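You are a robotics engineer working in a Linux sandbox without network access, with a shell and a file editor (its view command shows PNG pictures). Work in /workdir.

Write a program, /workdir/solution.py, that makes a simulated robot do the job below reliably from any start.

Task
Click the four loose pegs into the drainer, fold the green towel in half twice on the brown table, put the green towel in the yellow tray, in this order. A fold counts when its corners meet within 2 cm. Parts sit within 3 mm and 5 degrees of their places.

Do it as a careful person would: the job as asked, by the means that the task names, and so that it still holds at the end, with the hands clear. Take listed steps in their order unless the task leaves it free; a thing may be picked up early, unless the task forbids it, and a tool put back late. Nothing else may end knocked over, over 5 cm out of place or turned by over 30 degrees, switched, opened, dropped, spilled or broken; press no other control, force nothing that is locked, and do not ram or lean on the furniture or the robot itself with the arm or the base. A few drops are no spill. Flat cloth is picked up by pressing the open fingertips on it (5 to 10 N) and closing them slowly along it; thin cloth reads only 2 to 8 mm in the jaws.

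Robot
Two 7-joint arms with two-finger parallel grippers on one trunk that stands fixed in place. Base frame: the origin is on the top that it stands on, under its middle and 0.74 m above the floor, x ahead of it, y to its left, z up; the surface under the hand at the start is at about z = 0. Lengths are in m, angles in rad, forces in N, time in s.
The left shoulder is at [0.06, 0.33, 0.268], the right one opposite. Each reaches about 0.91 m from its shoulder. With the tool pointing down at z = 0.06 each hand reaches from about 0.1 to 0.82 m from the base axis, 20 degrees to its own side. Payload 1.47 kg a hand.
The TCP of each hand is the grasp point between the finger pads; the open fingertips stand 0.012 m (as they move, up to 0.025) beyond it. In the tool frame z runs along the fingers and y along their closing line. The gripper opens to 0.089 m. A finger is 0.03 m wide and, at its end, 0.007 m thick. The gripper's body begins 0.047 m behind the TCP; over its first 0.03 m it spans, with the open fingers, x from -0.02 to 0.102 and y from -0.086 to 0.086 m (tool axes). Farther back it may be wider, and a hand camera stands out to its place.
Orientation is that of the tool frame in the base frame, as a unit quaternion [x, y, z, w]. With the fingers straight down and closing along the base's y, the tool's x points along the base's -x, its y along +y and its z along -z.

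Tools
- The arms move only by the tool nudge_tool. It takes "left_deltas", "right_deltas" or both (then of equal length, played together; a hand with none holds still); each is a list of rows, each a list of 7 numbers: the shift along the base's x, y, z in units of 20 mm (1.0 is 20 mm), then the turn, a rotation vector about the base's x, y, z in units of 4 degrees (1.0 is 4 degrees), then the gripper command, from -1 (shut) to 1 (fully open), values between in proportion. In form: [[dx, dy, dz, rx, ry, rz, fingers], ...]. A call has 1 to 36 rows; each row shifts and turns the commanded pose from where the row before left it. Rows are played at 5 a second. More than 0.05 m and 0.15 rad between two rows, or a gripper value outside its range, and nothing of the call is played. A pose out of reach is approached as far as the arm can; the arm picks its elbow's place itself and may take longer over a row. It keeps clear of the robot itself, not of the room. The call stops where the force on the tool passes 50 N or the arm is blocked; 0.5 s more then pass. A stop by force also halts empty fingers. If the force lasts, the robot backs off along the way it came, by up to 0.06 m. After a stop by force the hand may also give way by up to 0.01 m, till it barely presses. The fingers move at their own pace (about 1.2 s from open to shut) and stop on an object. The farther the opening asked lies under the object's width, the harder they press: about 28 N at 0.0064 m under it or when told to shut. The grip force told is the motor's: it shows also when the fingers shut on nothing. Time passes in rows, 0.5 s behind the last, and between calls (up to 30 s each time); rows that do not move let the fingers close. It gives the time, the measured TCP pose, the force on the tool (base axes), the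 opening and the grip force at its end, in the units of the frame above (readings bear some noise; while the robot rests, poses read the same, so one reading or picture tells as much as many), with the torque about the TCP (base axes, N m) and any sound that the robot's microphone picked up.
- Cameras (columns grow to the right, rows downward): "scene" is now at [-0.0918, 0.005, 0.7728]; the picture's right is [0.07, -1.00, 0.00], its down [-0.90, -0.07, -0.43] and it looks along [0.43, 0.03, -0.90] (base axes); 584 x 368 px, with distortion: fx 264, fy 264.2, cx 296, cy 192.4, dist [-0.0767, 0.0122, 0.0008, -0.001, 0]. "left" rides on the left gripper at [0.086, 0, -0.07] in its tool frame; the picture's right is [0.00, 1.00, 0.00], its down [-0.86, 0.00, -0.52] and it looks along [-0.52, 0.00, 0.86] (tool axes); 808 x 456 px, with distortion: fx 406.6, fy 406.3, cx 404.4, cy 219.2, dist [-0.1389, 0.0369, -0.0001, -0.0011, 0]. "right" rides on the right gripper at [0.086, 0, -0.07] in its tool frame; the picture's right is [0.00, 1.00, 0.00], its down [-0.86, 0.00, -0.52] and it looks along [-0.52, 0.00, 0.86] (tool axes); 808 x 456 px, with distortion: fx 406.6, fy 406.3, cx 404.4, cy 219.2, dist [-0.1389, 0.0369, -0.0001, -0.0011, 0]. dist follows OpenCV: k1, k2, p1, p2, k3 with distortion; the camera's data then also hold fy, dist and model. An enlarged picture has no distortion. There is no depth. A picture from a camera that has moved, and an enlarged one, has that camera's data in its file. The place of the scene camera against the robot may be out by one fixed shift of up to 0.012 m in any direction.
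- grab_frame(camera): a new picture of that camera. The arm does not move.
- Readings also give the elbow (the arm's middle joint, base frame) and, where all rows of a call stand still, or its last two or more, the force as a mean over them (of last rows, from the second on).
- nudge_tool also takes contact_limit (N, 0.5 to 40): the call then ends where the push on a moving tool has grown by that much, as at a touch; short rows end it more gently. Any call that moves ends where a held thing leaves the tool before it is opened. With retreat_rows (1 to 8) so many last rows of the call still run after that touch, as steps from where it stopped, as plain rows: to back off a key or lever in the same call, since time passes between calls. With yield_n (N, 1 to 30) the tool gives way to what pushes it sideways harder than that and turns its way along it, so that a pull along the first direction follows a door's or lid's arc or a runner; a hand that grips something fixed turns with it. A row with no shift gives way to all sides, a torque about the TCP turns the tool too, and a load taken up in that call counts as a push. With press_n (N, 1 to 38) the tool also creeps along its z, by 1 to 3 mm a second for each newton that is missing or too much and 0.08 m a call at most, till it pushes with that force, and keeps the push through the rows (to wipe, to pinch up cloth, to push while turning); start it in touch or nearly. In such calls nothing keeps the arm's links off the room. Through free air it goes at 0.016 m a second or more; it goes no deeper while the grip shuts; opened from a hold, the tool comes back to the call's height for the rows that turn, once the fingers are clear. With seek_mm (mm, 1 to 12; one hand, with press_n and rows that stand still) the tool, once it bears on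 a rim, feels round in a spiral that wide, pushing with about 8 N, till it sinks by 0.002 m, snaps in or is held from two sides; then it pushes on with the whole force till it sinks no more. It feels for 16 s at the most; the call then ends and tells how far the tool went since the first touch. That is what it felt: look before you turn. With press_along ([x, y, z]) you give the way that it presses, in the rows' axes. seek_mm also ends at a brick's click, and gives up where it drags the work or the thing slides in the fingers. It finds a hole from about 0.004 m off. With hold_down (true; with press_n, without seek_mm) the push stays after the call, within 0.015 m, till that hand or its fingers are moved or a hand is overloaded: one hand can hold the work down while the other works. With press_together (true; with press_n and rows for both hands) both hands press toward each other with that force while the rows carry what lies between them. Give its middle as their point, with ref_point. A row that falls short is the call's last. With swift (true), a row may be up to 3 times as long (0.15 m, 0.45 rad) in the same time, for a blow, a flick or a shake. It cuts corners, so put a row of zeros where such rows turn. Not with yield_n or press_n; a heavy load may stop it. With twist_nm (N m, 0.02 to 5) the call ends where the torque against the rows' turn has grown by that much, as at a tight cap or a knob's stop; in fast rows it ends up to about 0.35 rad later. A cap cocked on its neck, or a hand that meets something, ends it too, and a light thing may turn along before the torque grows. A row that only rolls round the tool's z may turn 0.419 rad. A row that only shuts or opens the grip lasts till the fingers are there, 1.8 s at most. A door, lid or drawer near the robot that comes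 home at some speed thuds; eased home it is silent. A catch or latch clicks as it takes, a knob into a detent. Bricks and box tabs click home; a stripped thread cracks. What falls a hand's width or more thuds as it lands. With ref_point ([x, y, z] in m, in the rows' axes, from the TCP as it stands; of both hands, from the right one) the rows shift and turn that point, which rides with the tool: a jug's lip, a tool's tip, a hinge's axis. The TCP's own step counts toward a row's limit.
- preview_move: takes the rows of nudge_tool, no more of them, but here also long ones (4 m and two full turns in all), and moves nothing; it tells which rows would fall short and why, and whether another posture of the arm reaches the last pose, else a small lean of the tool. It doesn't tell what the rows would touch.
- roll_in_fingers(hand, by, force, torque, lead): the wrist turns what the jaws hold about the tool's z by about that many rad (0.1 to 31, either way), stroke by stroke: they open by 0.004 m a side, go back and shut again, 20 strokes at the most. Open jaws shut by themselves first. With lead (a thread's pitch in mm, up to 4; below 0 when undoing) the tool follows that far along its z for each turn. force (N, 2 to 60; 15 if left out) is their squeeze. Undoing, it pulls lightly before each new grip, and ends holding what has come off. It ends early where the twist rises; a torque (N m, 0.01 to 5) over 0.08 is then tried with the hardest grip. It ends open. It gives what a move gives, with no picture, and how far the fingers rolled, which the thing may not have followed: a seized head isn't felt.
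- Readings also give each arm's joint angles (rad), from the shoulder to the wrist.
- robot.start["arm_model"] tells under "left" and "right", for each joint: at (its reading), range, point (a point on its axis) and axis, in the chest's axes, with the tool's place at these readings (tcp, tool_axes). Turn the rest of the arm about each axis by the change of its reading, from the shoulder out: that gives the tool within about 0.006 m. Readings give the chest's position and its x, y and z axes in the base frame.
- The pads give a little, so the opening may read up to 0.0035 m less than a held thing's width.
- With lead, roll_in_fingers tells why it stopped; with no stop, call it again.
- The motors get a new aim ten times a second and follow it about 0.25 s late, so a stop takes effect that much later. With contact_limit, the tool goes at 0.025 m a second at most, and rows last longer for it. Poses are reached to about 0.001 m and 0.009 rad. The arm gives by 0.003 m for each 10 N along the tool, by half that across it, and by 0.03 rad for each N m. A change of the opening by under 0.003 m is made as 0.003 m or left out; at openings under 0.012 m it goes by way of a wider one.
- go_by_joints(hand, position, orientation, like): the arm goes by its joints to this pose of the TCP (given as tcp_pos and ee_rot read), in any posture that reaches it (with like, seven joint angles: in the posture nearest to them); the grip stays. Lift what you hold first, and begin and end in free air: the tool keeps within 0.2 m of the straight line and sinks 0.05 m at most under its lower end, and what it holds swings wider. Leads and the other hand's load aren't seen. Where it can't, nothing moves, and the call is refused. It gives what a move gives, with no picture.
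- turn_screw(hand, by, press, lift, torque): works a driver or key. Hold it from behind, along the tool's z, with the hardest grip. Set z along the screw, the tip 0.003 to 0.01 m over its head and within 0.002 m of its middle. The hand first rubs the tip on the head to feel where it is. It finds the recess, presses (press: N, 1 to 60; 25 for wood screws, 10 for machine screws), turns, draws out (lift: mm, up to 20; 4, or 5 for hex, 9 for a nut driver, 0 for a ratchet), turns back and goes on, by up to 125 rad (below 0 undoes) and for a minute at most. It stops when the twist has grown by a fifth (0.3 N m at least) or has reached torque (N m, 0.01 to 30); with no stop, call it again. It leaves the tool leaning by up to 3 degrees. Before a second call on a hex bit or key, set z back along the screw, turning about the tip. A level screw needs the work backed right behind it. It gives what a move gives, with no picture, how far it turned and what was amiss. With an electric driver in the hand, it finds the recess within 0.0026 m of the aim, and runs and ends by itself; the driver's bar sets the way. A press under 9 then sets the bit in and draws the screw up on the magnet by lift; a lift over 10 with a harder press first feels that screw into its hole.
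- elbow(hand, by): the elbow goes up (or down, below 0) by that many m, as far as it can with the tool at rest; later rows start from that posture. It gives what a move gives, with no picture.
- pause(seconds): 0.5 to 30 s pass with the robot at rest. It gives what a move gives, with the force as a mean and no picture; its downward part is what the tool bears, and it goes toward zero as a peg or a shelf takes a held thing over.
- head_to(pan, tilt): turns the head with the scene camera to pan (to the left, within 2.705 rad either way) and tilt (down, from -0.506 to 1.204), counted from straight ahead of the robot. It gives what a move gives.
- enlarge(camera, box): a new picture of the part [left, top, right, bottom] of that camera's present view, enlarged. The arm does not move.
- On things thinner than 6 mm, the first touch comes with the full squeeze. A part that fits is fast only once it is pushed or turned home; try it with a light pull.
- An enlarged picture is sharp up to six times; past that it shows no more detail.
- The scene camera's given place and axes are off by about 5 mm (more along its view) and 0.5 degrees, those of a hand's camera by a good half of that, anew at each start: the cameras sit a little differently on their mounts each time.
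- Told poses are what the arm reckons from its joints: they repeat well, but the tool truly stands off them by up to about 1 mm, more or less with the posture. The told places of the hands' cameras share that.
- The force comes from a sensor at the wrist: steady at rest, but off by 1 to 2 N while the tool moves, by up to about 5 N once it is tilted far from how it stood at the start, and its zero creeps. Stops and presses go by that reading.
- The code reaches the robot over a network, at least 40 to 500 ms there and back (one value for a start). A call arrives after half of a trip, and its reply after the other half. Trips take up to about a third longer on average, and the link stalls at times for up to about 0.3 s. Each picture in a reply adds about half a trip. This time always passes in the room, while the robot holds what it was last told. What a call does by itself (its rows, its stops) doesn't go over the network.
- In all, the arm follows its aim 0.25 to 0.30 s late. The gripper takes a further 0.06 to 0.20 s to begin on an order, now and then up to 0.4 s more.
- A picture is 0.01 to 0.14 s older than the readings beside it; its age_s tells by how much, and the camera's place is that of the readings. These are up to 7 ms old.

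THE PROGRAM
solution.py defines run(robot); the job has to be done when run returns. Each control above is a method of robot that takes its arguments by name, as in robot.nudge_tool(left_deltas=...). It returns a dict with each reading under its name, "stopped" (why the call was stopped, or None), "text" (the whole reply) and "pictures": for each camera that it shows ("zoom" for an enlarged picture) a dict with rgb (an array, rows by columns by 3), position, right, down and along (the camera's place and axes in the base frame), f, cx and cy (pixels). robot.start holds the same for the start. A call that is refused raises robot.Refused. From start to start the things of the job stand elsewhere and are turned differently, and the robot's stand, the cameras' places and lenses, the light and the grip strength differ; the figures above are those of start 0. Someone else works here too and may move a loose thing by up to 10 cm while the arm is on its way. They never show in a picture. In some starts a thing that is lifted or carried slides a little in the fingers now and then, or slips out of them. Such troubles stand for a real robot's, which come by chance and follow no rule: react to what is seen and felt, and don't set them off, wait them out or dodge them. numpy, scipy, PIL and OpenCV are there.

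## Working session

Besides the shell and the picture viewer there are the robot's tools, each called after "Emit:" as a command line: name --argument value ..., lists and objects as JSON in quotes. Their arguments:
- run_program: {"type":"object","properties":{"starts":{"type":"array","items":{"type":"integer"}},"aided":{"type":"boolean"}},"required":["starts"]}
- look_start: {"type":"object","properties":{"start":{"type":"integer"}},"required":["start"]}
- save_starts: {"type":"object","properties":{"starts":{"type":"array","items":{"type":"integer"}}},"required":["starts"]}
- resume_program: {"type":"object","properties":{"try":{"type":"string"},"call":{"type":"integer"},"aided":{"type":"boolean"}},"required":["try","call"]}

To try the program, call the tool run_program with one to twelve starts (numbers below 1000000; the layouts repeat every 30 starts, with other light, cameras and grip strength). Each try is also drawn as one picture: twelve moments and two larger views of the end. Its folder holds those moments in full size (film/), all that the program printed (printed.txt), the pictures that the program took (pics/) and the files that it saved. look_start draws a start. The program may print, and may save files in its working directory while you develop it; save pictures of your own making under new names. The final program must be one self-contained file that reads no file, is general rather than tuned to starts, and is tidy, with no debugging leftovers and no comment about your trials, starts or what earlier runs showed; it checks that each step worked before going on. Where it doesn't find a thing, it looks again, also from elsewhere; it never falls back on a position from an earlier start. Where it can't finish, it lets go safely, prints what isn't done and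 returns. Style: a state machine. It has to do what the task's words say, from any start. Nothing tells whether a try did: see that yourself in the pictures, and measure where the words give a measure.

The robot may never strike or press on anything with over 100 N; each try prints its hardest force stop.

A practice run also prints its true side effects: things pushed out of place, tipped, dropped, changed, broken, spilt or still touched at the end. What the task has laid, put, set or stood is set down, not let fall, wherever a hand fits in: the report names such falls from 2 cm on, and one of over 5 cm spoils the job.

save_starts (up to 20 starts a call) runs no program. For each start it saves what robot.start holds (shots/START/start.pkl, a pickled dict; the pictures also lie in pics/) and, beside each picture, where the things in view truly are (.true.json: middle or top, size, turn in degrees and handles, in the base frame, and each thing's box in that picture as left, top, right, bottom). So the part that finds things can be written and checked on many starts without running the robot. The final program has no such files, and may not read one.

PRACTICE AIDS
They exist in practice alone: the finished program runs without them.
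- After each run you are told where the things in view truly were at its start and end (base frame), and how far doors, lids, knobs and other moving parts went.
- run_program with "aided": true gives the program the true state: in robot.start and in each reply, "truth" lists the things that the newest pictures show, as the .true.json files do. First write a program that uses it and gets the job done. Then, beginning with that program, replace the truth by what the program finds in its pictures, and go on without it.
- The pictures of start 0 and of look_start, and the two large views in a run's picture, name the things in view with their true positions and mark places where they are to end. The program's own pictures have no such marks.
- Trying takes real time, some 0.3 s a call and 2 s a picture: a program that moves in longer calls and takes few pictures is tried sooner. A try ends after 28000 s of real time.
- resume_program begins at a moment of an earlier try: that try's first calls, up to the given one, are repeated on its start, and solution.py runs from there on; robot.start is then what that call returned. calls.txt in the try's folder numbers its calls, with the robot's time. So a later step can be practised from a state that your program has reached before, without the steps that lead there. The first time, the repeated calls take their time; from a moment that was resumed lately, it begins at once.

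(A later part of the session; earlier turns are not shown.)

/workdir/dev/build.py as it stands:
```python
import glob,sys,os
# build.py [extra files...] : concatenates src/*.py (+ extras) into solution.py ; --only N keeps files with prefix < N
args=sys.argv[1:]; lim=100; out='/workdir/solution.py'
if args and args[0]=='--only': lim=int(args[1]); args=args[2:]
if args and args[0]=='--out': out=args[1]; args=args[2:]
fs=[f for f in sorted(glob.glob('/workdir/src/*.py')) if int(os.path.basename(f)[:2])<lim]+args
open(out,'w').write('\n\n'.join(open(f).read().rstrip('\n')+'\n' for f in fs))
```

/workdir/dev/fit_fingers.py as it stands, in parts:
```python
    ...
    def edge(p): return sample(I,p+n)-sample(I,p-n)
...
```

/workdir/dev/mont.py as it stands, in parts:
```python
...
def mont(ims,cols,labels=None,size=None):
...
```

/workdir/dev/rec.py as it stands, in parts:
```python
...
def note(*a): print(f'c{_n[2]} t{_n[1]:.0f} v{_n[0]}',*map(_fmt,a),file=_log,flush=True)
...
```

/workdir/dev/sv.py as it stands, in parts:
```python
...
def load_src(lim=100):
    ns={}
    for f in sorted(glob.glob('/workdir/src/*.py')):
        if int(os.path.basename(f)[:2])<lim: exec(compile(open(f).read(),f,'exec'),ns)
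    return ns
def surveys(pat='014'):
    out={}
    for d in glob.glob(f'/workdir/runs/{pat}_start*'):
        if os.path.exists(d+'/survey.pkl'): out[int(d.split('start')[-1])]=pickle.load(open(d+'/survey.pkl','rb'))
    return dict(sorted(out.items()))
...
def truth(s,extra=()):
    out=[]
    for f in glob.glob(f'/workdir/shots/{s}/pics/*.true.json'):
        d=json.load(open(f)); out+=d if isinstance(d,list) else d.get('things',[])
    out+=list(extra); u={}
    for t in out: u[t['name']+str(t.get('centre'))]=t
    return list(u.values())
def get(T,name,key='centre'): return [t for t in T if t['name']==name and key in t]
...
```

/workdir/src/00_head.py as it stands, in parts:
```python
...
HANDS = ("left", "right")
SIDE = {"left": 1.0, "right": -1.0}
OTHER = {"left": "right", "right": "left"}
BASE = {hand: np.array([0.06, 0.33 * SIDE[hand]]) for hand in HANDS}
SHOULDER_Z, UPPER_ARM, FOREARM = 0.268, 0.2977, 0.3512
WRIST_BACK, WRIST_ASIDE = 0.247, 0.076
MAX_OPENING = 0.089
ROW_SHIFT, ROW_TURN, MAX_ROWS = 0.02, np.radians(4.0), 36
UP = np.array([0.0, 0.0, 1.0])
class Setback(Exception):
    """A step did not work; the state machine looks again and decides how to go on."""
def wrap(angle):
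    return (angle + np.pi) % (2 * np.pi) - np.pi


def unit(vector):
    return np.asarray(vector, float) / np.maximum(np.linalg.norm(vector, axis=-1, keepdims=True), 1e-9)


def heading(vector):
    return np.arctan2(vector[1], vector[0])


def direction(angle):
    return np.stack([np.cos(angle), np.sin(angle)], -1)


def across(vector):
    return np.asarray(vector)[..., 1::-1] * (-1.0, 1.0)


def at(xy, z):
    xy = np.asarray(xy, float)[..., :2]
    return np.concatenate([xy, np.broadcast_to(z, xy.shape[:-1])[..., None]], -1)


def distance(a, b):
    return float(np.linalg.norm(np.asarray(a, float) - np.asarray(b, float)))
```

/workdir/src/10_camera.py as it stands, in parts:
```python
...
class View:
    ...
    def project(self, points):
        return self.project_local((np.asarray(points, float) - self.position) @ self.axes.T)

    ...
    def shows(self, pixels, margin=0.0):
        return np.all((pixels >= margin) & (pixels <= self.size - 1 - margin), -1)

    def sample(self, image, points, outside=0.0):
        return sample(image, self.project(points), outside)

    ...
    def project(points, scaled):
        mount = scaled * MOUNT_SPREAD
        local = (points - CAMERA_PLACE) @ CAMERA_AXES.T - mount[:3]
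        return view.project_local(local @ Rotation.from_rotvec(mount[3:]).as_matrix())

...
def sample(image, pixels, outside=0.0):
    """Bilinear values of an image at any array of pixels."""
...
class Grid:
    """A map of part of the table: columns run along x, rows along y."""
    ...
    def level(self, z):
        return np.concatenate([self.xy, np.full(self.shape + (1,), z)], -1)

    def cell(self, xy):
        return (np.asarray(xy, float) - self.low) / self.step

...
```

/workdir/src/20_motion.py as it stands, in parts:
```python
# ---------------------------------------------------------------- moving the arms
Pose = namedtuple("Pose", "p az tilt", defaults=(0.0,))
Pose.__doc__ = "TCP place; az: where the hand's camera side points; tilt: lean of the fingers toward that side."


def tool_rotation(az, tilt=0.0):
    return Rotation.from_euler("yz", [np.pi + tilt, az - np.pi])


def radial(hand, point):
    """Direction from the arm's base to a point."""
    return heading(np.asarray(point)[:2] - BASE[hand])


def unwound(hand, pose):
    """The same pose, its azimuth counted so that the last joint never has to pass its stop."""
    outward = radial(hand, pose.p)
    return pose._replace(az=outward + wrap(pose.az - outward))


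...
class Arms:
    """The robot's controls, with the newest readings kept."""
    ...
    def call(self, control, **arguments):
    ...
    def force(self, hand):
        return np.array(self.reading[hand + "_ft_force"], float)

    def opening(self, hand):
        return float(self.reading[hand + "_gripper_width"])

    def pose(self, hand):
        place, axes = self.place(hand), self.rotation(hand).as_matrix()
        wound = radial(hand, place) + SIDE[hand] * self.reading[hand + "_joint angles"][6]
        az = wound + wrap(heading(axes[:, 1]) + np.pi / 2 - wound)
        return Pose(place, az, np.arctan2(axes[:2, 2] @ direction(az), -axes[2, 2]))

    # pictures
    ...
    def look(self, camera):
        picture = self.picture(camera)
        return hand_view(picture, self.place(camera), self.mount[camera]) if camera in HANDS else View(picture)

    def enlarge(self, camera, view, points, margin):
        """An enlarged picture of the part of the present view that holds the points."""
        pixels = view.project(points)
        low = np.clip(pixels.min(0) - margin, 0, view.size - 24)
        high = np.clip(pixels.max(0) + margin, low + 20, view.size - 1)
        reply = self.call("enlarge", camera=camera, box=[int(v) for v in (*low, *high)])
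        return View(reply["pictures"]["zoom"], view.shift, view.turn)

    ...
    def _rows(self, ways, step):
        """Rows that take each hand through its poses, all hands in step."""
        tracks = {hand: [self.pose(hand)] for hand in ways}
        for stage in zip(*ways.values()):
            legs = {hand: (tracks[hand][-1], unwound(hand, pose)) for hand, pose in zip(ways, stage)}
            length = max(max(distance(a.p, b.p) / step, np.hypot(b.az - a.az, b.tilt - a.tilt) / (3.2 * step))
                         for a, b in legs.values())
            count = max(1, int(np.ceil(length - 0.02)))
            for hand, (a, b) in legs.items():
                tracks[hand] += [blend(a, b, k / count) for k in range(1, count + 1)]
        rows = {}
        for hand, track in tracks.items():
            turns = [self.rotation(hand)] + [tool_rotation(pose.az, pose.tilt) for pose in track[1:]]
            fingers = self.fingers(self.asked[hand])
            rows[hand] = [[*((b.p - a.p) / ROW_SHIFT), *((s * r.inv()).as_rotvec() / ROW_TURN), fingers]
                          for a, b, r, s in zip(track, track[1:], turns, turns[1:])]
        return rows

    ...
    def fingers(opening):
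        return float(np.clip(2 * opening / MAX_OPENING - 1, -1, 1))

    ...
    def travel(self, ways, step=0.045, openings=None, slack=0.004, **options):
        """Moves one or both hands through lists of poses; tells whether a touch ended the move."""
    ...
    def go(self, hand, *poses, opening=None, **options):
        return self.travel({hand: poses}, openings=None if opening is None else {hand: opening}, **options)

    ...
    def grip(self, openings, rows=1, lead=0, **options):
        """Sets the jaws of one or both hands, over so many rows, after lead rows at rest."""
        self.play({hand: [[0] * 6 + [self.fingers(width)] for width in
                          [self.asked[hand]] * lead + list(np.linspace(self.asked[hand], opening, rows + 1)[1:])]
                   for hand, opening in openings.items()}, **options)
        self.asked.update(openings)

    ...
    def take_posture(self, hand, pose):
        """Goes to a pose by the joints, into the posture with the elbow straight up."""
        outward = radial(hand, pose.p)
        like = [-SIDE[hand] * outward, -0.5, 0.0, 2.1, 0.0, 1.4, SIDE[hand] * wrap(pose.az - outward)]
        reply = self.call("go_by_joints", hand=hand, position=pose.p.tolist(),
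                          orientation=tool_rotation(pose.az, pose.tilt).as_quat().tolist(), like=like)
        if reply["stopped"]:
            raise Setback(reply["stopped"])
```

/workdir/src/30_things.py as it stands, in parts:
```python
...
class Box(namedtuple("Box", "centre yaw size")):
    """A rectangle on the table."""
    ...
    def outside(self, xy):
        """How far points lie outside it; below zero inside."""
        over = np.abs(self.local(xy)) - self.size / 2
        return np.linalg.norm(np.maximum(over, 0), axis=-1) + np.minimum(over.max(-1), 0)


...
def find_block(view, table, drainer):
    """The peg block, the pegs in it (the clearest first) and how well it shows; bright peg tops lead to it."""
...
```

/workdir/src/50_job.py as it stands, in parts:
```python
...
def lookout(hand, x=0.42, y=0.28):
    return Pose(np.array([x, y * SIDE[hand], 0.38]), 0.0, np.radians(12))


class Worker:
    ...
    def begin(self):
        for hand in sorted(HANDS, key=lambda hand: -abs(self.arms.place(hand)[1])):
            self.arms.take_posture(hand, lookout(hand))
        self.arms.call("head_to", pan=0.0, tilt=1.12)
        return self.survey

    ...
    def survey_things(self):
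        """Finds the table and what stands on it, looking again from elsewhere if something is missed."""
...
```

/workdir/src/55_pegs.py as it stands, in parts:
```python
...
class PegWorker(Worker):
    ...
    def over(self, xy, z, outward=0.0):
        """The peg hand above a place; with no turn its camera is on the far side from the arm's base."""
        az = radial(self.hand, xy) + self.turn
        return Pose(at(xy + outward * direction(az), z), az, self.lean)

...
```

View /workdir/view/a.png

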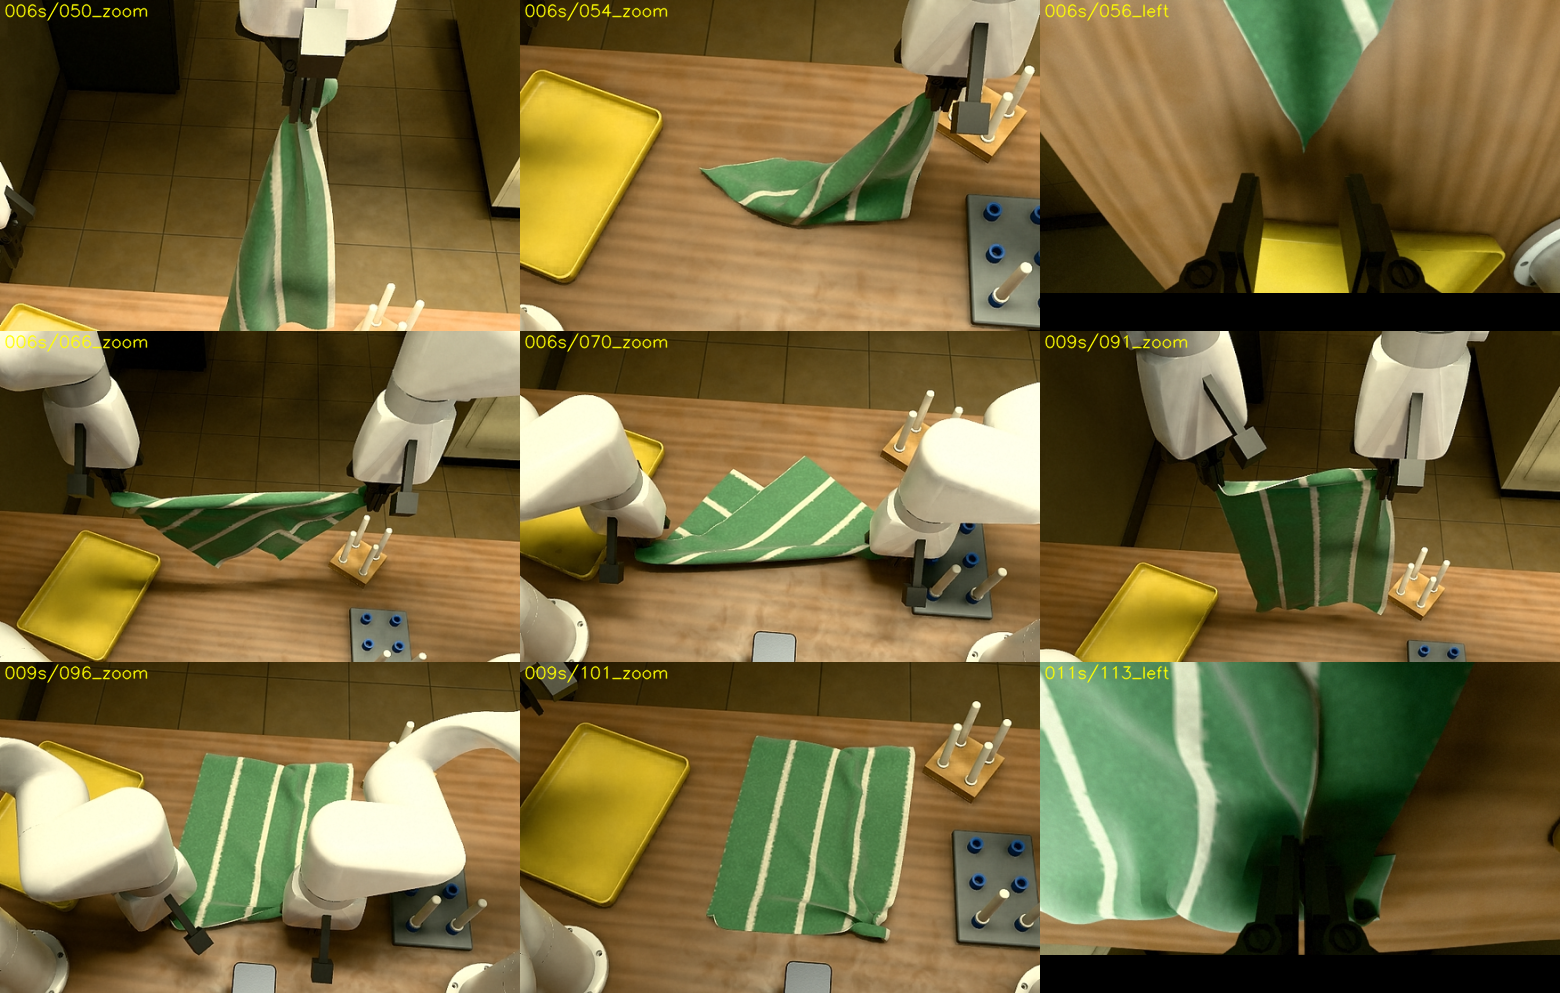

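```bash
cd /workdir && python - <<'EOF'
import re
p='src/20_motion.py'; s=open(p).read()
s=s.replace('''Pose = namedtuple("Pose", "p az tilt", defaults=(0.0,))
Pose.__doc__ = "TCP place; az: where the hand's camera side points; tilt: lean of the fingers toward that side."


def tool_rotation(az, tilt=0.0):
    return Rotation.from_euler("yz", [np.pi + tilt, az - np.pi])
''','''class Pose(namedtuple("Pose", "p az lean", defaults=(np.zeros(2),))):
    """The TCP's place; az: where the hand's camera side points; lean: where to and how far the fingers slant."""

    def rotation(self):
        return slant(self.lean) * Rotation.from_euler("yz", [np.pi, self.az - np.pi])


def slant(lean):
    return Rotation.from_rotvec(at(-across(lean), 0.0))
''')
s=s.replace('''def unwound(hand, pose):''','''def lean_needed(hand, place):
    """The least outward lean (inward below zero) that keeps the wrist well within the arm's reach."""
    leans = np.radians(sorted(range(-26, 61, 2), key=abs))
    wrist = np.hypot(distance(place[:2], BASE[hand]) - WRIST_BACK * np.sin(leans) - WRIST_ASIDE * np.cos(leans),
                     place[2] - SHOULDER_Z + WRIST_BACK * np.cos(leans) - WRIST_ASIDE * np.sin(leans))
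    return leans[np.argmin(np.abs(wrist - np.clip(wrist, *WRIST_RANGE)))]


def easy(hand, place, az=None):
    """A pose at that place, as upright as the arm's reach allows; unless told, the camera points outward."""
    place, outward = np.asarray(place, float), radial(hand, place)
    return Pose(place, outward if az is None else az, lean_needed(hand, place) * direction(outward))


def unwound(hand, pose):''')
s=s.replace('''        place, axes = self.place(hand), self.rotation(hand).as_matrix()
        wound = radial(hand, place) + SIDE[hand] * self.reading[hand + "_joint angles"][6]
        az = wound + wrap(heading(axes[:, 1]) + np.pi / 2 - wound)
        return Pose(place, az, np.arctan2(axes[:2, 2] @ direction(az), -axes[2, 2]))
''','''        place, fingers = self.place(hand), self.rotation(hand).apply(UP)
        lean = unit(fingers[:2]) * np.arctan2(np.hypot(*fingers[:2]), -fingers[2])
        az = heading((slant(lean).inv() * self.rotation(hand)).apply((1.0, 0.0, 0.0)))
        wound = radial(hand, place) + SIDE[hand] * self.reading[hand + "_joint angles"][6]
        return Pose(place, wound + wrap(az - wound), lean)
''')
s=s.replace("np.hypot(b.az - a.az, b.tilt - a.tilt)","np.hypot(b.az - a.az, distance(a.lean, b.lean))")
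s=s.replace("[tool_rotation(pose.az, pose.tilt) for pose in track[1:]]","[pose.rotation() for pose in track[1:]]")
s=s.replace("orientation=tool_rotation(pose.az, pose.tilt).as_quat()","orientation=pose.rotation().as_quat()")
open(p,'w').write(s)
p='src/00_head.py'; s=open(p).read()
s=s.replace('''SHOULDER_Z, UPPER_ARM, FOREARM = 0.268, 0.2977, 0.3512
WRIST_BACK, WRIST_ASIDE = 0.247, 0.076
''','''SHOULDER_Z = 0.268
WRIST_BACK, WRIST_ASIDE = 0.247, 0.076      # the wrist's middle, from the TCP
WRIST_RANGE = (0.155, 0.615)                # its comfortable distances from the shoulder
''')
open(p,'w').write(s)
p='src/50_job.py'; s=open(p).read()
s=s.replace("0.38]), 0.0, np.radians(12))","0.38]), 0.0, np.radians([12, 0]))")
open(p,'w').write(s)
p='src/55_pegs.py'; s=open(p).read()
s=s.replace("return Pose(at(xy + outward * direction(az), z), az, self.lean)","return Pose(at(xy + outward * direction(az), z), az, self.lean * direction(az))")
open(p,'w').write(s)
EOF
grep -n "tool_rotation\|\.tilt" src/*.py
cat > src/40_towel.py <<'EOF'
# ---------------------------------------------------------------- seeing the towel
Corner = namedtuple("Corner", "tip inward angle")


def disc(radius):
    cells = int(round(radius))
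    return cv2.getStructuringElement(cv2.MORPH_ELLIPSE, (2 * cells + 1, 2 * cells + 1))


class Cloth:
    """The towel's outline on the table as one view shows it: its green, and the pale stripes next to that."""

    def __init__(self, view, low, high, step=0.0015, z=0.002):
        self.grid = grid = Grid(low, high, step)
        pixels = view.project(grid.level(z))
        self.seen = view.shows(pixels, 1)
        red, green, blue = (sample(plane, pixels) for plane in view.colours)
        tint = (green - red) / (green + red + 10)
        core = (tint > 0.06) & (green > 1.08 * blue) & (green > 22)
        core = cv2.morphologyEx(core.astype(np.uint8), cv2.MORPH_OPEN, disc(0.002 / step))
        beyond = cv2.distanceTransform(1 - core, cv2.DIST_L2, 3) * step
        wood = tint[(beyond < 0.06) & (tint < -0.06) & (blue > 0.35 * green)]
        pale = (tint > (0.52 * np.median(wood) if wood.size else -0.06)) & (blue > 0.52 * green) & (green > 45)
        mask = (core | (pale & (beyond < 0.016))).astype(np.uint8)
        mask = cv2.morphologyEx(cv2.morphologyEx(mask, cv2.MORPH_CLOSE, disc(0.002 / step)), cv2.MORPH_OPEN, disc(1))
        outline = max(cv2.findContours(mask, cv2.RETR_EXTERNAL, cv2.CHAIN_APPROX_NONE)[0], key=cv2.contourArea,
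                      default=np.zeros((1, 1, 2), np.int32))
        self.mask = cv2.drawContours(np.zeros_like(mask), [outline], 0, 1, cv2.FILLED)
        self.cells = outline[:, 0]
        self.outline = grid.place(self.cells)
        self.area = self.mask.sum() * step ** 2

    def covers(self, xy):
        return sample(self.mask, self.grid.cell(xy)) > 0

    def corners(self, radius=0.035, widest=np.radians(150)):
        """The outline's corners, the sharpest first."""
        kernel = disc(radius / self.grid.step).astype(np.float32)
        offsets = np.arange(len(kernel), dtype=np.float32) - len(kernel) // 2
        columns, rows = self.cells.T

        def summed(weights, image):
            return cv2.filter2D(image.astype(np.float32), -1, weights, borderType=cv2.BORDER_CONSTANT)[rows, columns]

        angles = 2 * np.pi * summed(kernel / kernel.sum(), self.mask | ~self.seen)
        inward = np.arctan2(summed(kernel * offsets[:, None], self.mask), summed(kernel * offsets, self.mask))
        found = []
        for k in np.argsort(angles):
            near = np.linalg.norm(self.outline - self.outline[k], axis=1) < 0.6 * radius
            if angles[k] > widest:
                break
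            if angles[k] <= angles[near].min() and all(distance(self.outline[k], c.tip) > 0.6 * radius for c in found):
                found.append(Corner(self.outline[k], float(inward[k]), float(angles[k])))
        return found

    def box(self):
        """The smallest rectangle round the outline, its longer side first."""
        centre, size, angle = cv2.minAreaRect(self.outline.astype(np.float32))
        return Box(np.array(centre), np.radians(angle + 90 * (size[1] > size[0])), np.sort(size)[::-1])
EOF
cat > dev/t_cloth.py <<'EOF'
from sv import *; from mont import *
import time
ns=load_src(); Cloth=ns['Cloth']
def render(view,c,z=0.002,corners=True,T=None):
    g=c.grid; im=view.sample(view.rgb,g.level(z))[:,:,::-1].copy()
    cv2.polylines(im,[c.cells.astype(np.int32)],True,(255,0,255),1)
    if corners:
        for k in c.corners():
            a=g.cell(k.tip); b=g.cell(k.tip+0.03*ns['direction'](k.inward))
            cv2.line(im,tuple(map(int,a)),tuple(map(int,b)),(0,0,255) if k.angle<2 else (255,128,0),1); 
    if T is not None:
        for p in T: cv2.circle(im,tuple(map(int,g.cell(p[:2]))),3,(0,255,255),1)
    return np.ascontiguousarray(im.transpose(1,0,2)[::-1,::-1])
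if __name__=='__main__':
    ims=[];lab=[]
    for s in range(30):
        st=pickle.load(open(f'/workdir/shots/{s}/start.pkl','rb')); v=ns['View'](st['pictures']['scene']); tw=get(truth(s),'green towel')
        c0=np.array(tw[0]['centre'][:2]); t=time.time(); c=Cloth(v,c0-[.2,.17],c0+[.2,.17]); ims.append(render(v,c,T=tw[0]['own_corners'])); lab.append(s)
    print(time.time()-t); cv2.imwrite('/workdir/view/a.png',mont(ims,8,lab))
EOF
cd dev && python t_cloth.py
```

```text
0.03088831901550293
```

View /workdir/view/a.png

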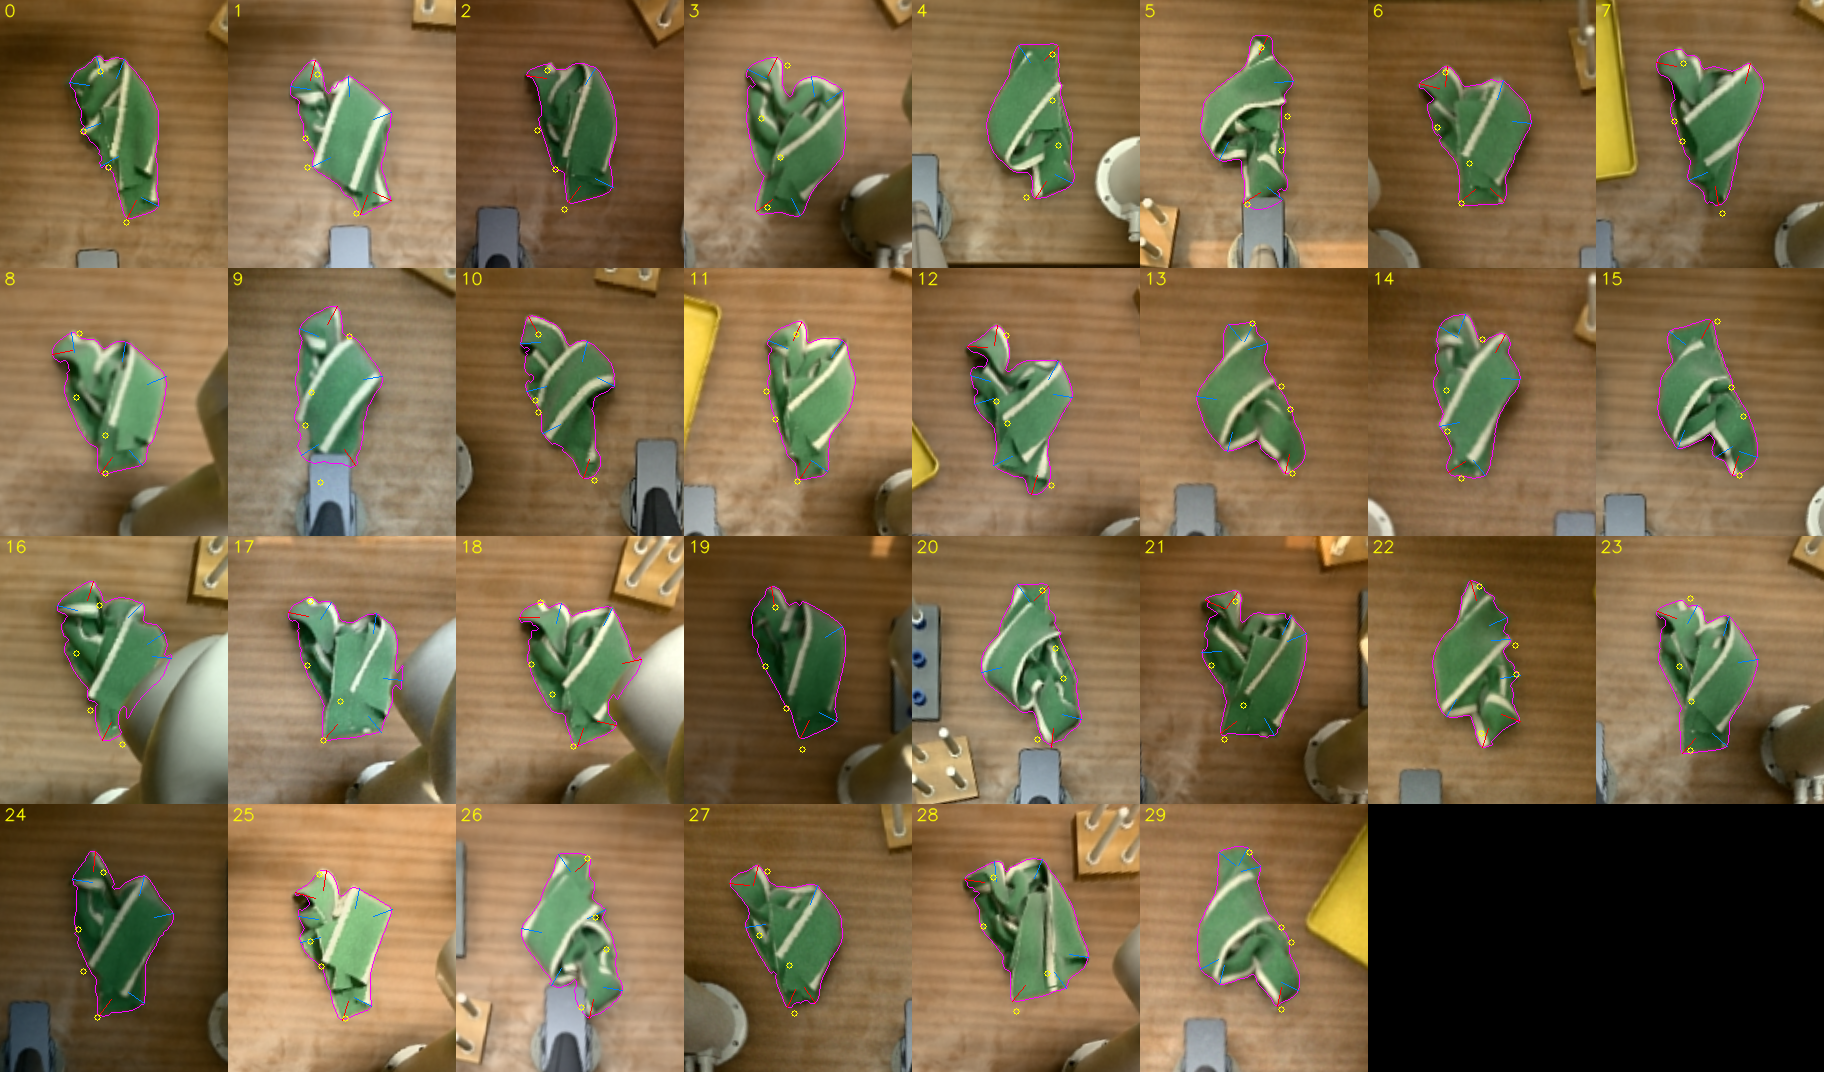

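```bash
cd /workdir && cat > src/60_spread.py <<'EOF'
# ---------------------------------------------------------------- the job: spreading the towel
TIPS = 0.025                # the shut fingertips stand this far below the TCP
CLEAR_Z, HOVER_Z, HANG_Z = 0.19, 0.12, 0.47
PINCH_OPENING, PINCH_INSET = 0.035, 0.012
PATCH = np.array([0.28, 0.41])      # the free table that the towel needs


class Spreader(Worker):
    """The states that get the crumpled towel flat: corner, diagonal, long edge."""

    def __init__(self, robot):
        super().__init__(robot)
        self.far = self.mid = self.holder = None
        self.tails = 0

    def spot(self, ahead, left, z):
        """A place counted from the middle of the work patch's far edge."""
        return np.array([self.far + ahead, self.mid + left, z])

    def abreast(self, ahead, span, z, turn=0.0):
        """Both hands side by side, their cameras turned inward by turn."""
        return {hand: easy(hand, self.spot(ahead, SIDE[hand] * span / 2, z), -SIDE[hand] * turn) for hand in HANDS}

    def together(self, *stages, **options):
        return self.arms.travel({hand: [stage[hand] for stage in stages] for hand in HANDS}, **options)

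    def span(self):
        return distance(*(self.arms.place(hand) for hand in HANDS))

    def park(self, *hands):
        """Takes empty hands up and out of the head's view of the work patch."""
        ways = {}
        for hand in hands:
            pose = self.arms.pose(hand)
            aside = SIDE[hand] * max(SIDE[hand] * self.mid + 0.33, 0.22)
            ways[hand] = [easy(hand, at(pose.p, max(pose.p[2], CLEAR_Z)), pose.az), easy(hand, (0.36, aside, 0.26))]
        self.arms.travel(ways)

    def overview(self, whole_table=False):
        """The towel as the head sees it."""
        low, high = (((0.0, -0.6), (0.68, 0.6)) if whole_table else
                     (self.spot(-0.34, -0.27, 0.0)[:2], self.spot(0.08, 0.27, 0.0)[:2]))
        bounds = at(list(itertools.product(*zip(low, high))), 0.0)
        return Cloth(self.arms.enlarge("scene", self.head_view, bounds, 4), low, high)

    def pinch_pose(self, hand, corner, inset):
        """The hand closing along a corner's middle line, its camera on a side where there is room; or None."""
        xy = corner.tip + inset * direction(corner.inward)
        if not 0.215 < distance(xy, BASE[hand]) < 0.70:
            return None
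        for az in sorted(corner.inward + np.array([-1, 1]) * np.pi / 2, key=lambda az: abs(wrap(az - radial(hand, xy)))):
            hand_box = Box(xy, az, None)
            body = hand_box.place([(0.105, 0.025), (0.105, -0.025), (0.0, 0.07), (0.0, -0.07), (-0.04, 0.0)])
            tips = hand_box.place(list(itertools.product((-0.016, 0.016), (-0.026, 0.026))))
            if (abs(wrap(az - radial(hand, xy))) < np.radians(135) and self.drainer.outside(body).min() > 0
                    and min(box.outside(tips).min() for box in (self.tray, self.block)) > 0.002):
                return Pose(at(xy, TIPS), az)
        return None

    def holds(self, hand):
        return self.arms.asked[hand] == 0 and self.arms.opening(hand) > 0.0003

    def close_look(self, hand, near):
        view = self.arms.look(hand)
        return Cloth(view, near - 0.09, near + 0.09, 0.001)

    def pinch(self, hand, corner, inset=PINCH_INSET, refine=True):
        """Looks closely at a corner, presses the open fingertips on it and closes them; tells whether they hold."""
        arms = self.arms
        pose = self.pinch_pose(hand, corner, inset)
        if pose is None:
            return False
        start = arms.pose(hand)
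        arms.go(hand, easy(hand, at(start.p, max(start.p[2], CLEAR_Z)), start.az), easy(hand, at(pose.p, CLEAR_Z), pose.az),
                pose._replace(p=at(pose.p, HOVER_Z)), opening=PINCH_OPENING)
        cloth = self.close_look(hand, corner.tip)
        near = [c for c in cloth.corners(0.03) if distance(c.tip, corner.tip) < 0.04 and abs(wrap(c.inward - corner.inward)) < 1.0]
        note("pinch", hand, "coarse", tuple(corner), "fine", [tuple(c) for c in near])
        if not near:
            return False
        corner = min(near, key=lambda c: distance(c.tip, corner.tip) + 0.02 * c.angle)
        pose = self.pinch_pose(hand, corner, inset)
        if pose is None:
            return False
        arms.go(hand, pose._replace(p=at(pose.p, 0.07)), pose._replace(p=at(pose.p, 0.04)), step=0.03)
        arms.go(hand, pose._replace(p=at(pose.p, 0.018)), contact_limit=4, slack=0.01)
        z = arms.place(hand)[2]
        arms.grip({hand: 0.0}, rows=10, lead=2, press_n=8, press_along=[0, 0, -1])
        note("pinched", hand, "touch", z, arms.place(hand), "w", arms.opening(hand))
        return self.holds(hand)

    def let_go(self, *hands):
        self.arms.grip({hand: 0.045 for hand in hands})

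    def stretch(self, z, turn=0.0):
        """Lifts the towel between both hands and draws it taut; gives their span."""
        ahead, span = -0.06, min(self.span(), 0.30)
        self.together(self.abreast(ahead, span, z, turn))
        self.together(self.abreast(ahead, 0.44, z, turn), contact_limit=2)
        note("stretch", self.span(), [self.arms.force(h) for h in HANDS], [self.arms.opening(h) for h in HANDS])
        return self.span()

    def take_towel(self):
        self.park(*HANDS)
        cloth = self.overview(whole_table=True)
        middle = cloth.box().centre
        for corner in sorted(cloth.corners(), key=lambda c: 0.03 * c.angle - distance(c.tip, middle) - 0.3 * c.tip[0]):
            for hand in sorted(HANDS, key=lambda hand: abs(distance(corner.tip, BASE[hand]) - 0.4)):
                if self.pinch_pose(hand, corner, 0.02):
                    if not self.pinch(hand, corner, 0.02):
                        raise Setback("the fingers missed the towel")
                    self.arms.go(hand, easy(hand, at(self.arms.place(hand), 0.36), self.arms.pose(hand).az), step=0.03)
                    self.holder, self.tails = hand, 0
                    return self.take_tail
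        raise Setback("no corner of the towel can be reached")

    def take_tail(self):
        """The lowest point of the hanging towel is a corner: trails it on to the table and pinches it."""
        arms, holder = self.arms, self.holder
        picker, side = OTHER[holder], SIDE[holder]
        arms.go(holder, easy(holder, self.spot(-0.06, -0.10 * side, HANG_Z)), step=0.03)
        arms.call("pause", seconds=0.5)
        arms.go(holder, easy(holder, self.spot(-0.06, 0.07 * side, 0.27)), easy(holder, self.spot(-0.06, 0.2 * side, 0.19)), step=0.025)
        cloth = self.overview()
        note_truth(arms)
        tail = min(cloth.corners(), key=lambda c: side * c.tip[1], default=None)
        if not self.holds(holder) or tail is None:
            raise Setback("the towel slipped out")
        if not self.pinch(picker, tail):
            raise Setback("the fingers missed the towel's tail")
        self.tails += 1
        if self.tails > 1 and self.stretch(0.30) > 0.36:
            return self.take_ear
        self.together(self.abreast(-0.06, 0.22, 0.25), step=0.03)
        self.let_go(holder)
        self.park(holder)
        self.holder = picker
        return self.take_tail

    def take_ear(self):
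        """Held by its diagonal the towel lets its other corners hang: lays them down and pinches one."""
        arms, span = self.arms, self.span() - 0.012
        self.together(self.abreast(0.02, span, 0.26), step=0.03)
        self.together(self.abreast(-0.09, span, 0.15), self.abreast(-0.17, span, 0.10), step=0.02)
        cloth = self.overview()
        note_truth(arms)
        ears = [c for c in cloth.corners() if abs(wrap(c.inward - np.pi)) < 0.9 and abs(c.tip[1] - self.mid) < 0.13]
        note("ears", [tuple(c) for c in ears])
        if not ears:
            raise Setback("no corner of the towel lies free")
        ear = max(ears, key=lambda c: c.tip[0])
        picker = "left" if ear.tip[1] > np.mean([c.tip[1] for c in ears] if len(ears) > 1 else self.mid) else "right"
        self.let_go(picker)
        if not self.pinch(picker, ear):
            raise Setback("the fingers missed the towel's corner")
        self.stretch(0.33, np.radians(45))
        return self.lay_flat

    def lay_flat(self):
        arms, span, turn = self.arms, self.span() - 0.008, np.radians(45)
        self.together(self.abreast(0.07, span, 0.30, turn), step=0.03)
        self.overview()
        note_truth(arms)
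        self.together(self.abreast(-0.06, span, 0.20, turn), self.abreast(-0.17, span, 0.12, turn), step=0.02)
        self.together(self.abreast(-0.17, span, 0.06, turn), step=0.02)
        self.let_go(*HANDS)
        self.park(*HANDS)
        return self.take_edge
EOF
cat > src/65_fold.py <<'EOF'
# ---------------------------------------------------------------- the job: folding the towel
class Folder(Spreader):
    """The states that fold the towel twice."""

    def take_edge(self):
        cloth = self.overview()
        note_truth(self.arms)
        note("flat", tuple(cloth.box()), cloth.area, [tuple(c) for c in cloth.corners()])
        return None
EOF
cat >> dev/rec.py <<'EOF'
def own_corners(arms):
    return _last.get('own')
_last={}
_call2=Arms.call
def _truth_call(self,control,**kw):
    r=_call2(self,control,**kw)
    for t in r.get('truth') or []:
        if 'own_corners' in t and control in('grab_frame','enlarge'): _last['own']=np.array(t['own_corners']); _last['t']=t
    return r
Arms.call=_truth_call
def note_truth(arms):
    if 'own' in _last: note('  TRUTH',_last['own'],'open',_last['t'].get('lies_open'),'top',_last['t'].get('top_z'),'tcp',[arms.place(h) for h in HANDS])
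EOF
cat > dev/x_cloth.py <<'EOF'
class Dev(Folder):
    def go_on(self,state):
        while state:
            note('state',state.__name__)
            try: state=state()
            except Setback as s:
                note('SETBACK',s); print('setback',s); self.arms.look('scene'); return
    def prepare(self):
        self.begin()
        views=self.survey_things(); self.head_view=views[-1]
        self.block=max((find_block(view, self.table, self.drainer) for view in views),key=lambda f:f[2])[0]
        self.far=0.46
        ring=np.array([(x,y) for x in np.linspace(-.5,.5,9) for y in np.linspace(-.5,.5,9)])
        pts=np.concatenate([b.place(b.size*ring) for b in (self.tray,self.drainer,self.block)])
        self.mid=max(np.arange(-.2,.3,.005),key=lambda m:min(Box(np.array([self.far-.11,m]),0.,PATCH).outside(pts).min(),.02)-.01*abs(m))
        note('mid',self.mid,Box(np.array([self.far-.11,self.mid]),0.,PATCH).outside(pts).min())
        return self.take_towel
def run(robot):
    j=Dev(robot); j.go_on(j.prepare)
EOF
python dev/build.py dev/rec.py dev/x_cloth.py && python -c "import solution" && rm -f log.txt
```

```text
(no output)
```

Emit:
run_program --starts '[5,13,20,22]' --aided true

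```text
start 5: the program crashed; ended at 9 s after 3 calls; force stops 0; side effects: none; picture: runs/020_start5/film.png
truly, at the start (base frame, m): drainer peg middle [0.024, 0.204, 0.061], turned -99.0 degrees; drainer peg middle [0.073, 0.196, 0.061], turned -99.0 degrees; drainer peg middle [0.015, 0.155, 0.061], turned -99.0 degrees; drainer peg middle [0.065, 0.147, 0.061], turned -99.0 degrees; green towel middle [0.206, 0.015, 0.023], its own corners [[0.101, 0.026, 0.001], [0.182, -0.026, 0.001], [0.337, 0.004, 0.001], [0.233, -0.034, 0.02]], 20% lying open; brown table top [0.285, 0.02, 0.0], turned 90.0 degrees; yellow tray top [0.292, -0.316, 0.004], turned 80.0 degrees; glassware drainer middle [0.225, 0.305, 0.064], turned -90.0 degrees
truly, at the end (base frame, m): drainer peg middle [0.024, 0.204, 0.061], turned -99.0 degrees; drainer peg middle [0.073, 0.196, 0.061], turned -99.0 degrees; drainer peg middle [0.015, 0.155, 0.061], turned -99.0 degrees; drainer peg middle [0.065, 0.147, 0.061], turned -99.0 degrees; green towel middle [0.206, 0.015, 0.023], its own corners [[0.101, 0.026, 0.001], [0.182, -0.026, 0.001], [0.337, 0.004, 0.001], [0.233, -0.034, 0.02]], 20% lying open; brown table top [0.285, 0.02, 0.0], turned 90.0 degrees; yellow tray top [0.292, -0.316, 0.004], turned 80.0 degrees; yellow tray middle [0.292, -0.316, 0.011], turned -100.0 degrees; glassware drainer middle [0.225, 0.305, 0.064], turned -90.0 degrees
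Traceback (most recent call last):
  File "solution.py", line 1152, in run
    j=Dev(robot); j.go_on(j.prepare)
                  ~~~~~~~^^^^^^^^^^^
  File "solution.py", line 1138, in go_on
    try: state=state()
               ~~~~~^^
  File "solution.py", line 1142, in prepare
    self.begin()
    ~~~~~~~~~~^^
  File "solution.py", line 702, in begin
    return self.survey
           ^^^^^^^^^^^
AttributeError: 'Dev' object has no attribute 'survey'

start 13: the program crashed; ended at 9 s after 3 calls; force stops 0; side effects: none; picture: runs/020_start13/film.png
truly, at the start (base frame, m): drainer peg middle [0.007, 0.182, 0.061], turned -99.0 degrees; drainer peg middle [0.057, 0.174, 0.061], turned -99.0 degrees; drainer peg middle [-0.001, 0.132, 0.061], turned -99.0 degrees; drainer peg middle [0.048, 0.124, 0.061], turned -99.0 degrees; green towel middle [0.22, -0.077, 0.025], its own corners [[0.113, -0.133, 0.001], [0.209, -0.131, 0.001], [0.339, -0.073, 0.001], [0.244, -0.117, 0.02]], 19% lying open; brown table top [0.285, -0.08, 0.0], turned 90.0 degrees; yellow tray top [0.273, -0.448, 0.004], turned 80.0 degrees; glassware drainer middle [0.225, 0.205, 0.064], turned -90.0 degrees; yellow tray middle [0.273, -0.448, 0.011], turned -100.0 degrees
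truly, at the end (base frame, m): drainer peg middle [0.007, 0.182, 0.061], turned -99.0 degrees; drainer peg middle [0.057, 0.174, 0.061], turned -99.0 degrees; drainer peg middle [-0.001, 0.132, 0.061], turned -99.0 degrees; drainer peg middle [0.048, 0.124, 0.061], turned -99.0 degrees; green towel middle [0.22, -0.077, 0.025], its own corners [[0.113, -0.133, 0.001], [0.209, -0.131, 0.001], [0.339, -0.073, 0.001], [0.244, -0.117, 0.02]], 19% lying open; brown table top [0.285, -0.08, 0.0], turned 90.0 degrees; yellow tray top [0.273, -0.448, 0.004], turned 80.0 degrees; glassware drainer middle [0.225, 0.205, 0.064], turned -90.0 degrees; yellow tray middle [0.273, -0.448, 0.011], turned -100.0 degrees
Traceback (most recent call last):
  File "solution.py", line 1152, in run
    j=Dev(robot); j.go_on(j.prepare)
                  ~~~~~~~^^^^^^^^^^^
  File "solution.py", line 1138, in go_on
    try: state=state()
               ~~~~~^^
  File "solution.py", line 1142, in prepare
    self.begin()
    ~~~~~~~~~~^^
  File "solution.py", line 702, in begin
    return self.survey
           ^^^^^^^^^^^
AttributeError: 'Dev' object has no attribute 'survey'

start 20: the program crashed; ended at 9 s after 3 calls; force stops 0; side effects: none; picture: runs/020_start20/film.png
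truly, at the start (base frame, m): drainer peg middle [0.034, 0.163, 0.061], turned -79.0 degrees; drainer peg middle [0.083, 0.172, 0.061], turned -79.0 degrees; drainer peg middle [0.043, 0.113, 0.061], turned -79.0 degrees; drainer peg middle [0.092, 0.123, 0.061], turned -79.0 degrees; green towel middle [0.223, 0.011, 0.02], its own corners [[0.119, -0.006, 0.001], [0.211, -0.045, 0.001], [0.344, -0.012, 0.001], [0.256, -0.032, 0.036]], 20% lying open; brown table top [0.285, -0.08, 0.0], turned 90.0 degrees; yellow tray top [0.301, -0.403, 0.004], turned 105.0 degrees; glassware drainer middle [0.225, 0.205, 0.064], turned -90.0 degrees; yellow tray middle [0.301, -0.403, 0.011], turned -75.0 degrees; peg block middle [0.063, 0.143, 0.01], turned -79.0 degrees
truly, at the end (base frame, m): drainer peg middle [0.034, 0.163, 0.061], turned -79.0 degrees; drainer peg middle [0.083, 0.172, 0.061], turned -79.0 degrees; drainer peg middle [0.043, 0.113, 0.061], turned -79.0 degrees; drainer peg middle [0.092, 0.123, 0.061], turned -79.0 degrees; green towel middle [0.223, 0.011, 0.02], its own corners [[0.119, -0.006, 0.001], [0.211, -0.045, 0.001], [0.344, -0.012, 0.001], [0.256, -0.032, 0.036]], 20% lying open; brown table top [0.285, -0.08, 0.0], turned 90.0 degrees; yellow tray top [0.301, -0.403, 0.004], turned 105.0 degrees; yellow tray middle [0.301, -0.403, 0.011], turned -75.0 degrees; glassware drainer middle [0.225, 0.205, 0.064], turned -90.0 degrees
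Traceback (most recent call last):
  File "solution.py", line 1152, in run
    j=Dev(robot); j.go_on(j.prepare)
                  ~~~~~~~^^^^^^^^^^^
  File "solution.py", line 1138, in go_on
    try: state=state()
               ~~~~~^^
  File "solution.py", line 1142, in prepare
    self.begin()
    ~~~~~~~~~~^^
  File "solution.py", line 702, in begin
    return self.survey
           ^^^^^^^^^^^
AttributeError: 'Dev' object has no attribute 'survey'

start 22: the program crashed; ended at 9 s after 3 calls; force stops 0; side effects: none; picture: runs/020_start22/film.png
truly, at the start (base frame, m): drainer peg middle [0.021, 0.176, 0.061], turned -109.0 degrees; drainer peg middle [0.068, 0.16, 0.061], turned -109.0 degrees; drainer peg middle [0.004, 0.129, 0.061], turned -109.0 degrees; drainer peg middle [0.051, 0.113, 0.061], turned -109.0 degrees; green towel middle [0.251, -0.082, 0.021], its own corners [[0.157, -0.08, 0.001], [0.245, -0.133, 0.001], [0.377, -0.077, 0.001], [0.288, -0.132, 0.003]], 20% lying open; brown table top [0.285, -0.08, 0.0], turned 90.0 degrees; yellow tray top [0.291, -0.394, 0.004], turned 115.0 degrees; glassware drainer middle [0.225, 0.205, 0.064], turned -90.0 degrees
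truly, at the end (base frame, m): drainer peg middle [0.021, 0.176, 0.061], turned -109.0 degrees; drainer peg middle [0.068, 0.16, 0.061], turned -109.0 degrees; drainer peg middle [0.004, 0.129, 0.061], turned -109.0 degrees; drainer peg middle [0.051, 0.113, 0.061], turned -109.0 degrees; green towel middle [0.251, -0.082, 0.021], its own corners [[0.157, -0.08, 0.001], [0.245, -0.133, 0.001], [0.377, -0.077, 0.001], [0.288, -0.132, 0.003]], 20% lying open; brown table top [0.285, -0.08, 0.0], turned 90.0 degrees; yellow tray top [0.291, -0.394, 0.004], turned 115.0 degrees; yellow tray middle [0.291, -0.394, 0.011], turned -65.0 degrees; glassware drainer middle [0.225, 0.205, 0.064], turned -90.0 degrees
Traceback (most recent call last):
  File "solution.py", line 1152, in run
    j=Dev(robot); j.go_on(j.prepare)
                  ~~~~~~~^^^^^^^^^^^
  File "solution.py", line 1138, in go_on
    try: state=state()
               ~~~~~^^
  File "solution.py", line 1142, in prepare
    self.begin()
    ~~~~~~~~~~^^
  File "solution.py", line 702, in begin
    return self.survey
           ^^^^^^^^^^^
AttributeError: 'Dev' object has no attribute 'survey'
```

```bash
cd /workdir && python -c "import pyflakes" ; python - <<'EOF'
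p='/workdir/dev/x_cloth.py'; s=open(p).read()
s=s.replace("class Dev(Folder):\n","import traceback\nclass Dev(Folder):\n    survey=None\n")
s=s.replace("self.arms.look('scene'); return\n","self.arms.look('scene'); return\n            except Exception: note(traceback.format_exc()); return\n")
open(p,'w').write(s)
EOF
cat > dev/mock.py <<'EOF'
# dry run of solution.py on a kinematic mock that replays stored pictures: catches plain bugs
import sys,os,pickle,runpy,numpy as np
from scipy.spatial.transform import Rotation as R
sys.path.insert(0,'/workdir/dev'); from sv import *
os.makedirs('/tmp/mock',exist_ok=True); os.chdir('/tmp/mock')
if os.path.exists('views.pkl'): os.remove('views.pkl')
S=int(sys.argv[1]); SV=surveys()[S]
class Robot:
    class Refused(Exception): pass
    def __init__(s): s.start=pickle.load(open(f'/workdir/shots/{S}/start.pkl','rb')); s.r={k:v for k,v in s.start.items() if k!='pictures'}; s.r.update(stopped=None,text='')
    def nudge_tool(s,**k):
        for h in('left','right'):
            for row in k.get(h+'_deltas',[]):
                assert len(row)==7 and np.linalg.norm(row[:3])*.02<=.0501 and np.linalg.norm(row[3:6])*np.radians(4)<=.1501,row
                s.r[h+'_tcp_pos']=list(np.array(s.r[h+'_tcp_pos'])+np.array(row[:3])*.02); s.r[h+'_ee_rot']=list((R.from_rotvec(np.array(row[3:6])*np.radians(4))*R.from_quat(s.r[h+'_ee_rot'])).as_quat())
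                s.r[h+'_gripper_width']=max((row[6]+1)/2*.089,.002)
        return dict(s.r)
    def go_by_joints(s,hand,position,orientation,like): s.r[hand+'_tcp_pos']=position; s.r[hand+'_ee_rot']=orientation; return dict(s.r)
    def head_to(s,**k): return dict(s.r)
    def pause(s,**k): return dict(s.r)
    def preview_move(s,**k): return dict(stopped=None,text='')
    def grab_frame(s,camera): return dict(pictures={camera:SV['scene'] if camera=='scene' else SV[camera+('_open' if s.r[camera+'_gripper_width']>.05 else '_shut')]})
    def enlarge(s,camera,box): return dict(pictures=dict(zoom=s.grab_frame(camera)['pictures'][camera]))
runpy.run_path('/workdir/solution.py')['run'](Robot()); print(open('log.txt').read()[-2500:])
EOF
python dev/build.py dev/rec.py dev/x_cloth.py && python dev/mock.py 5
```

```text
setback the fingers missed the towel
c0 t0 v0 state prepare
c10 t0 v5 mid 0.025 0.01858
c10 t0 v5 state take_towel
c14 t0 v7 pinch right coarse ([0.354,-0.0045] 2.74 1.821) fine ()
c14 t0 v7 SETBACK the fingers missed the towel
Traceback (most recent call last):
  File "<string>", line 1, in <module>
    import pyflakes
ModuleNotFoundError: No module named 'pyflakes'
```

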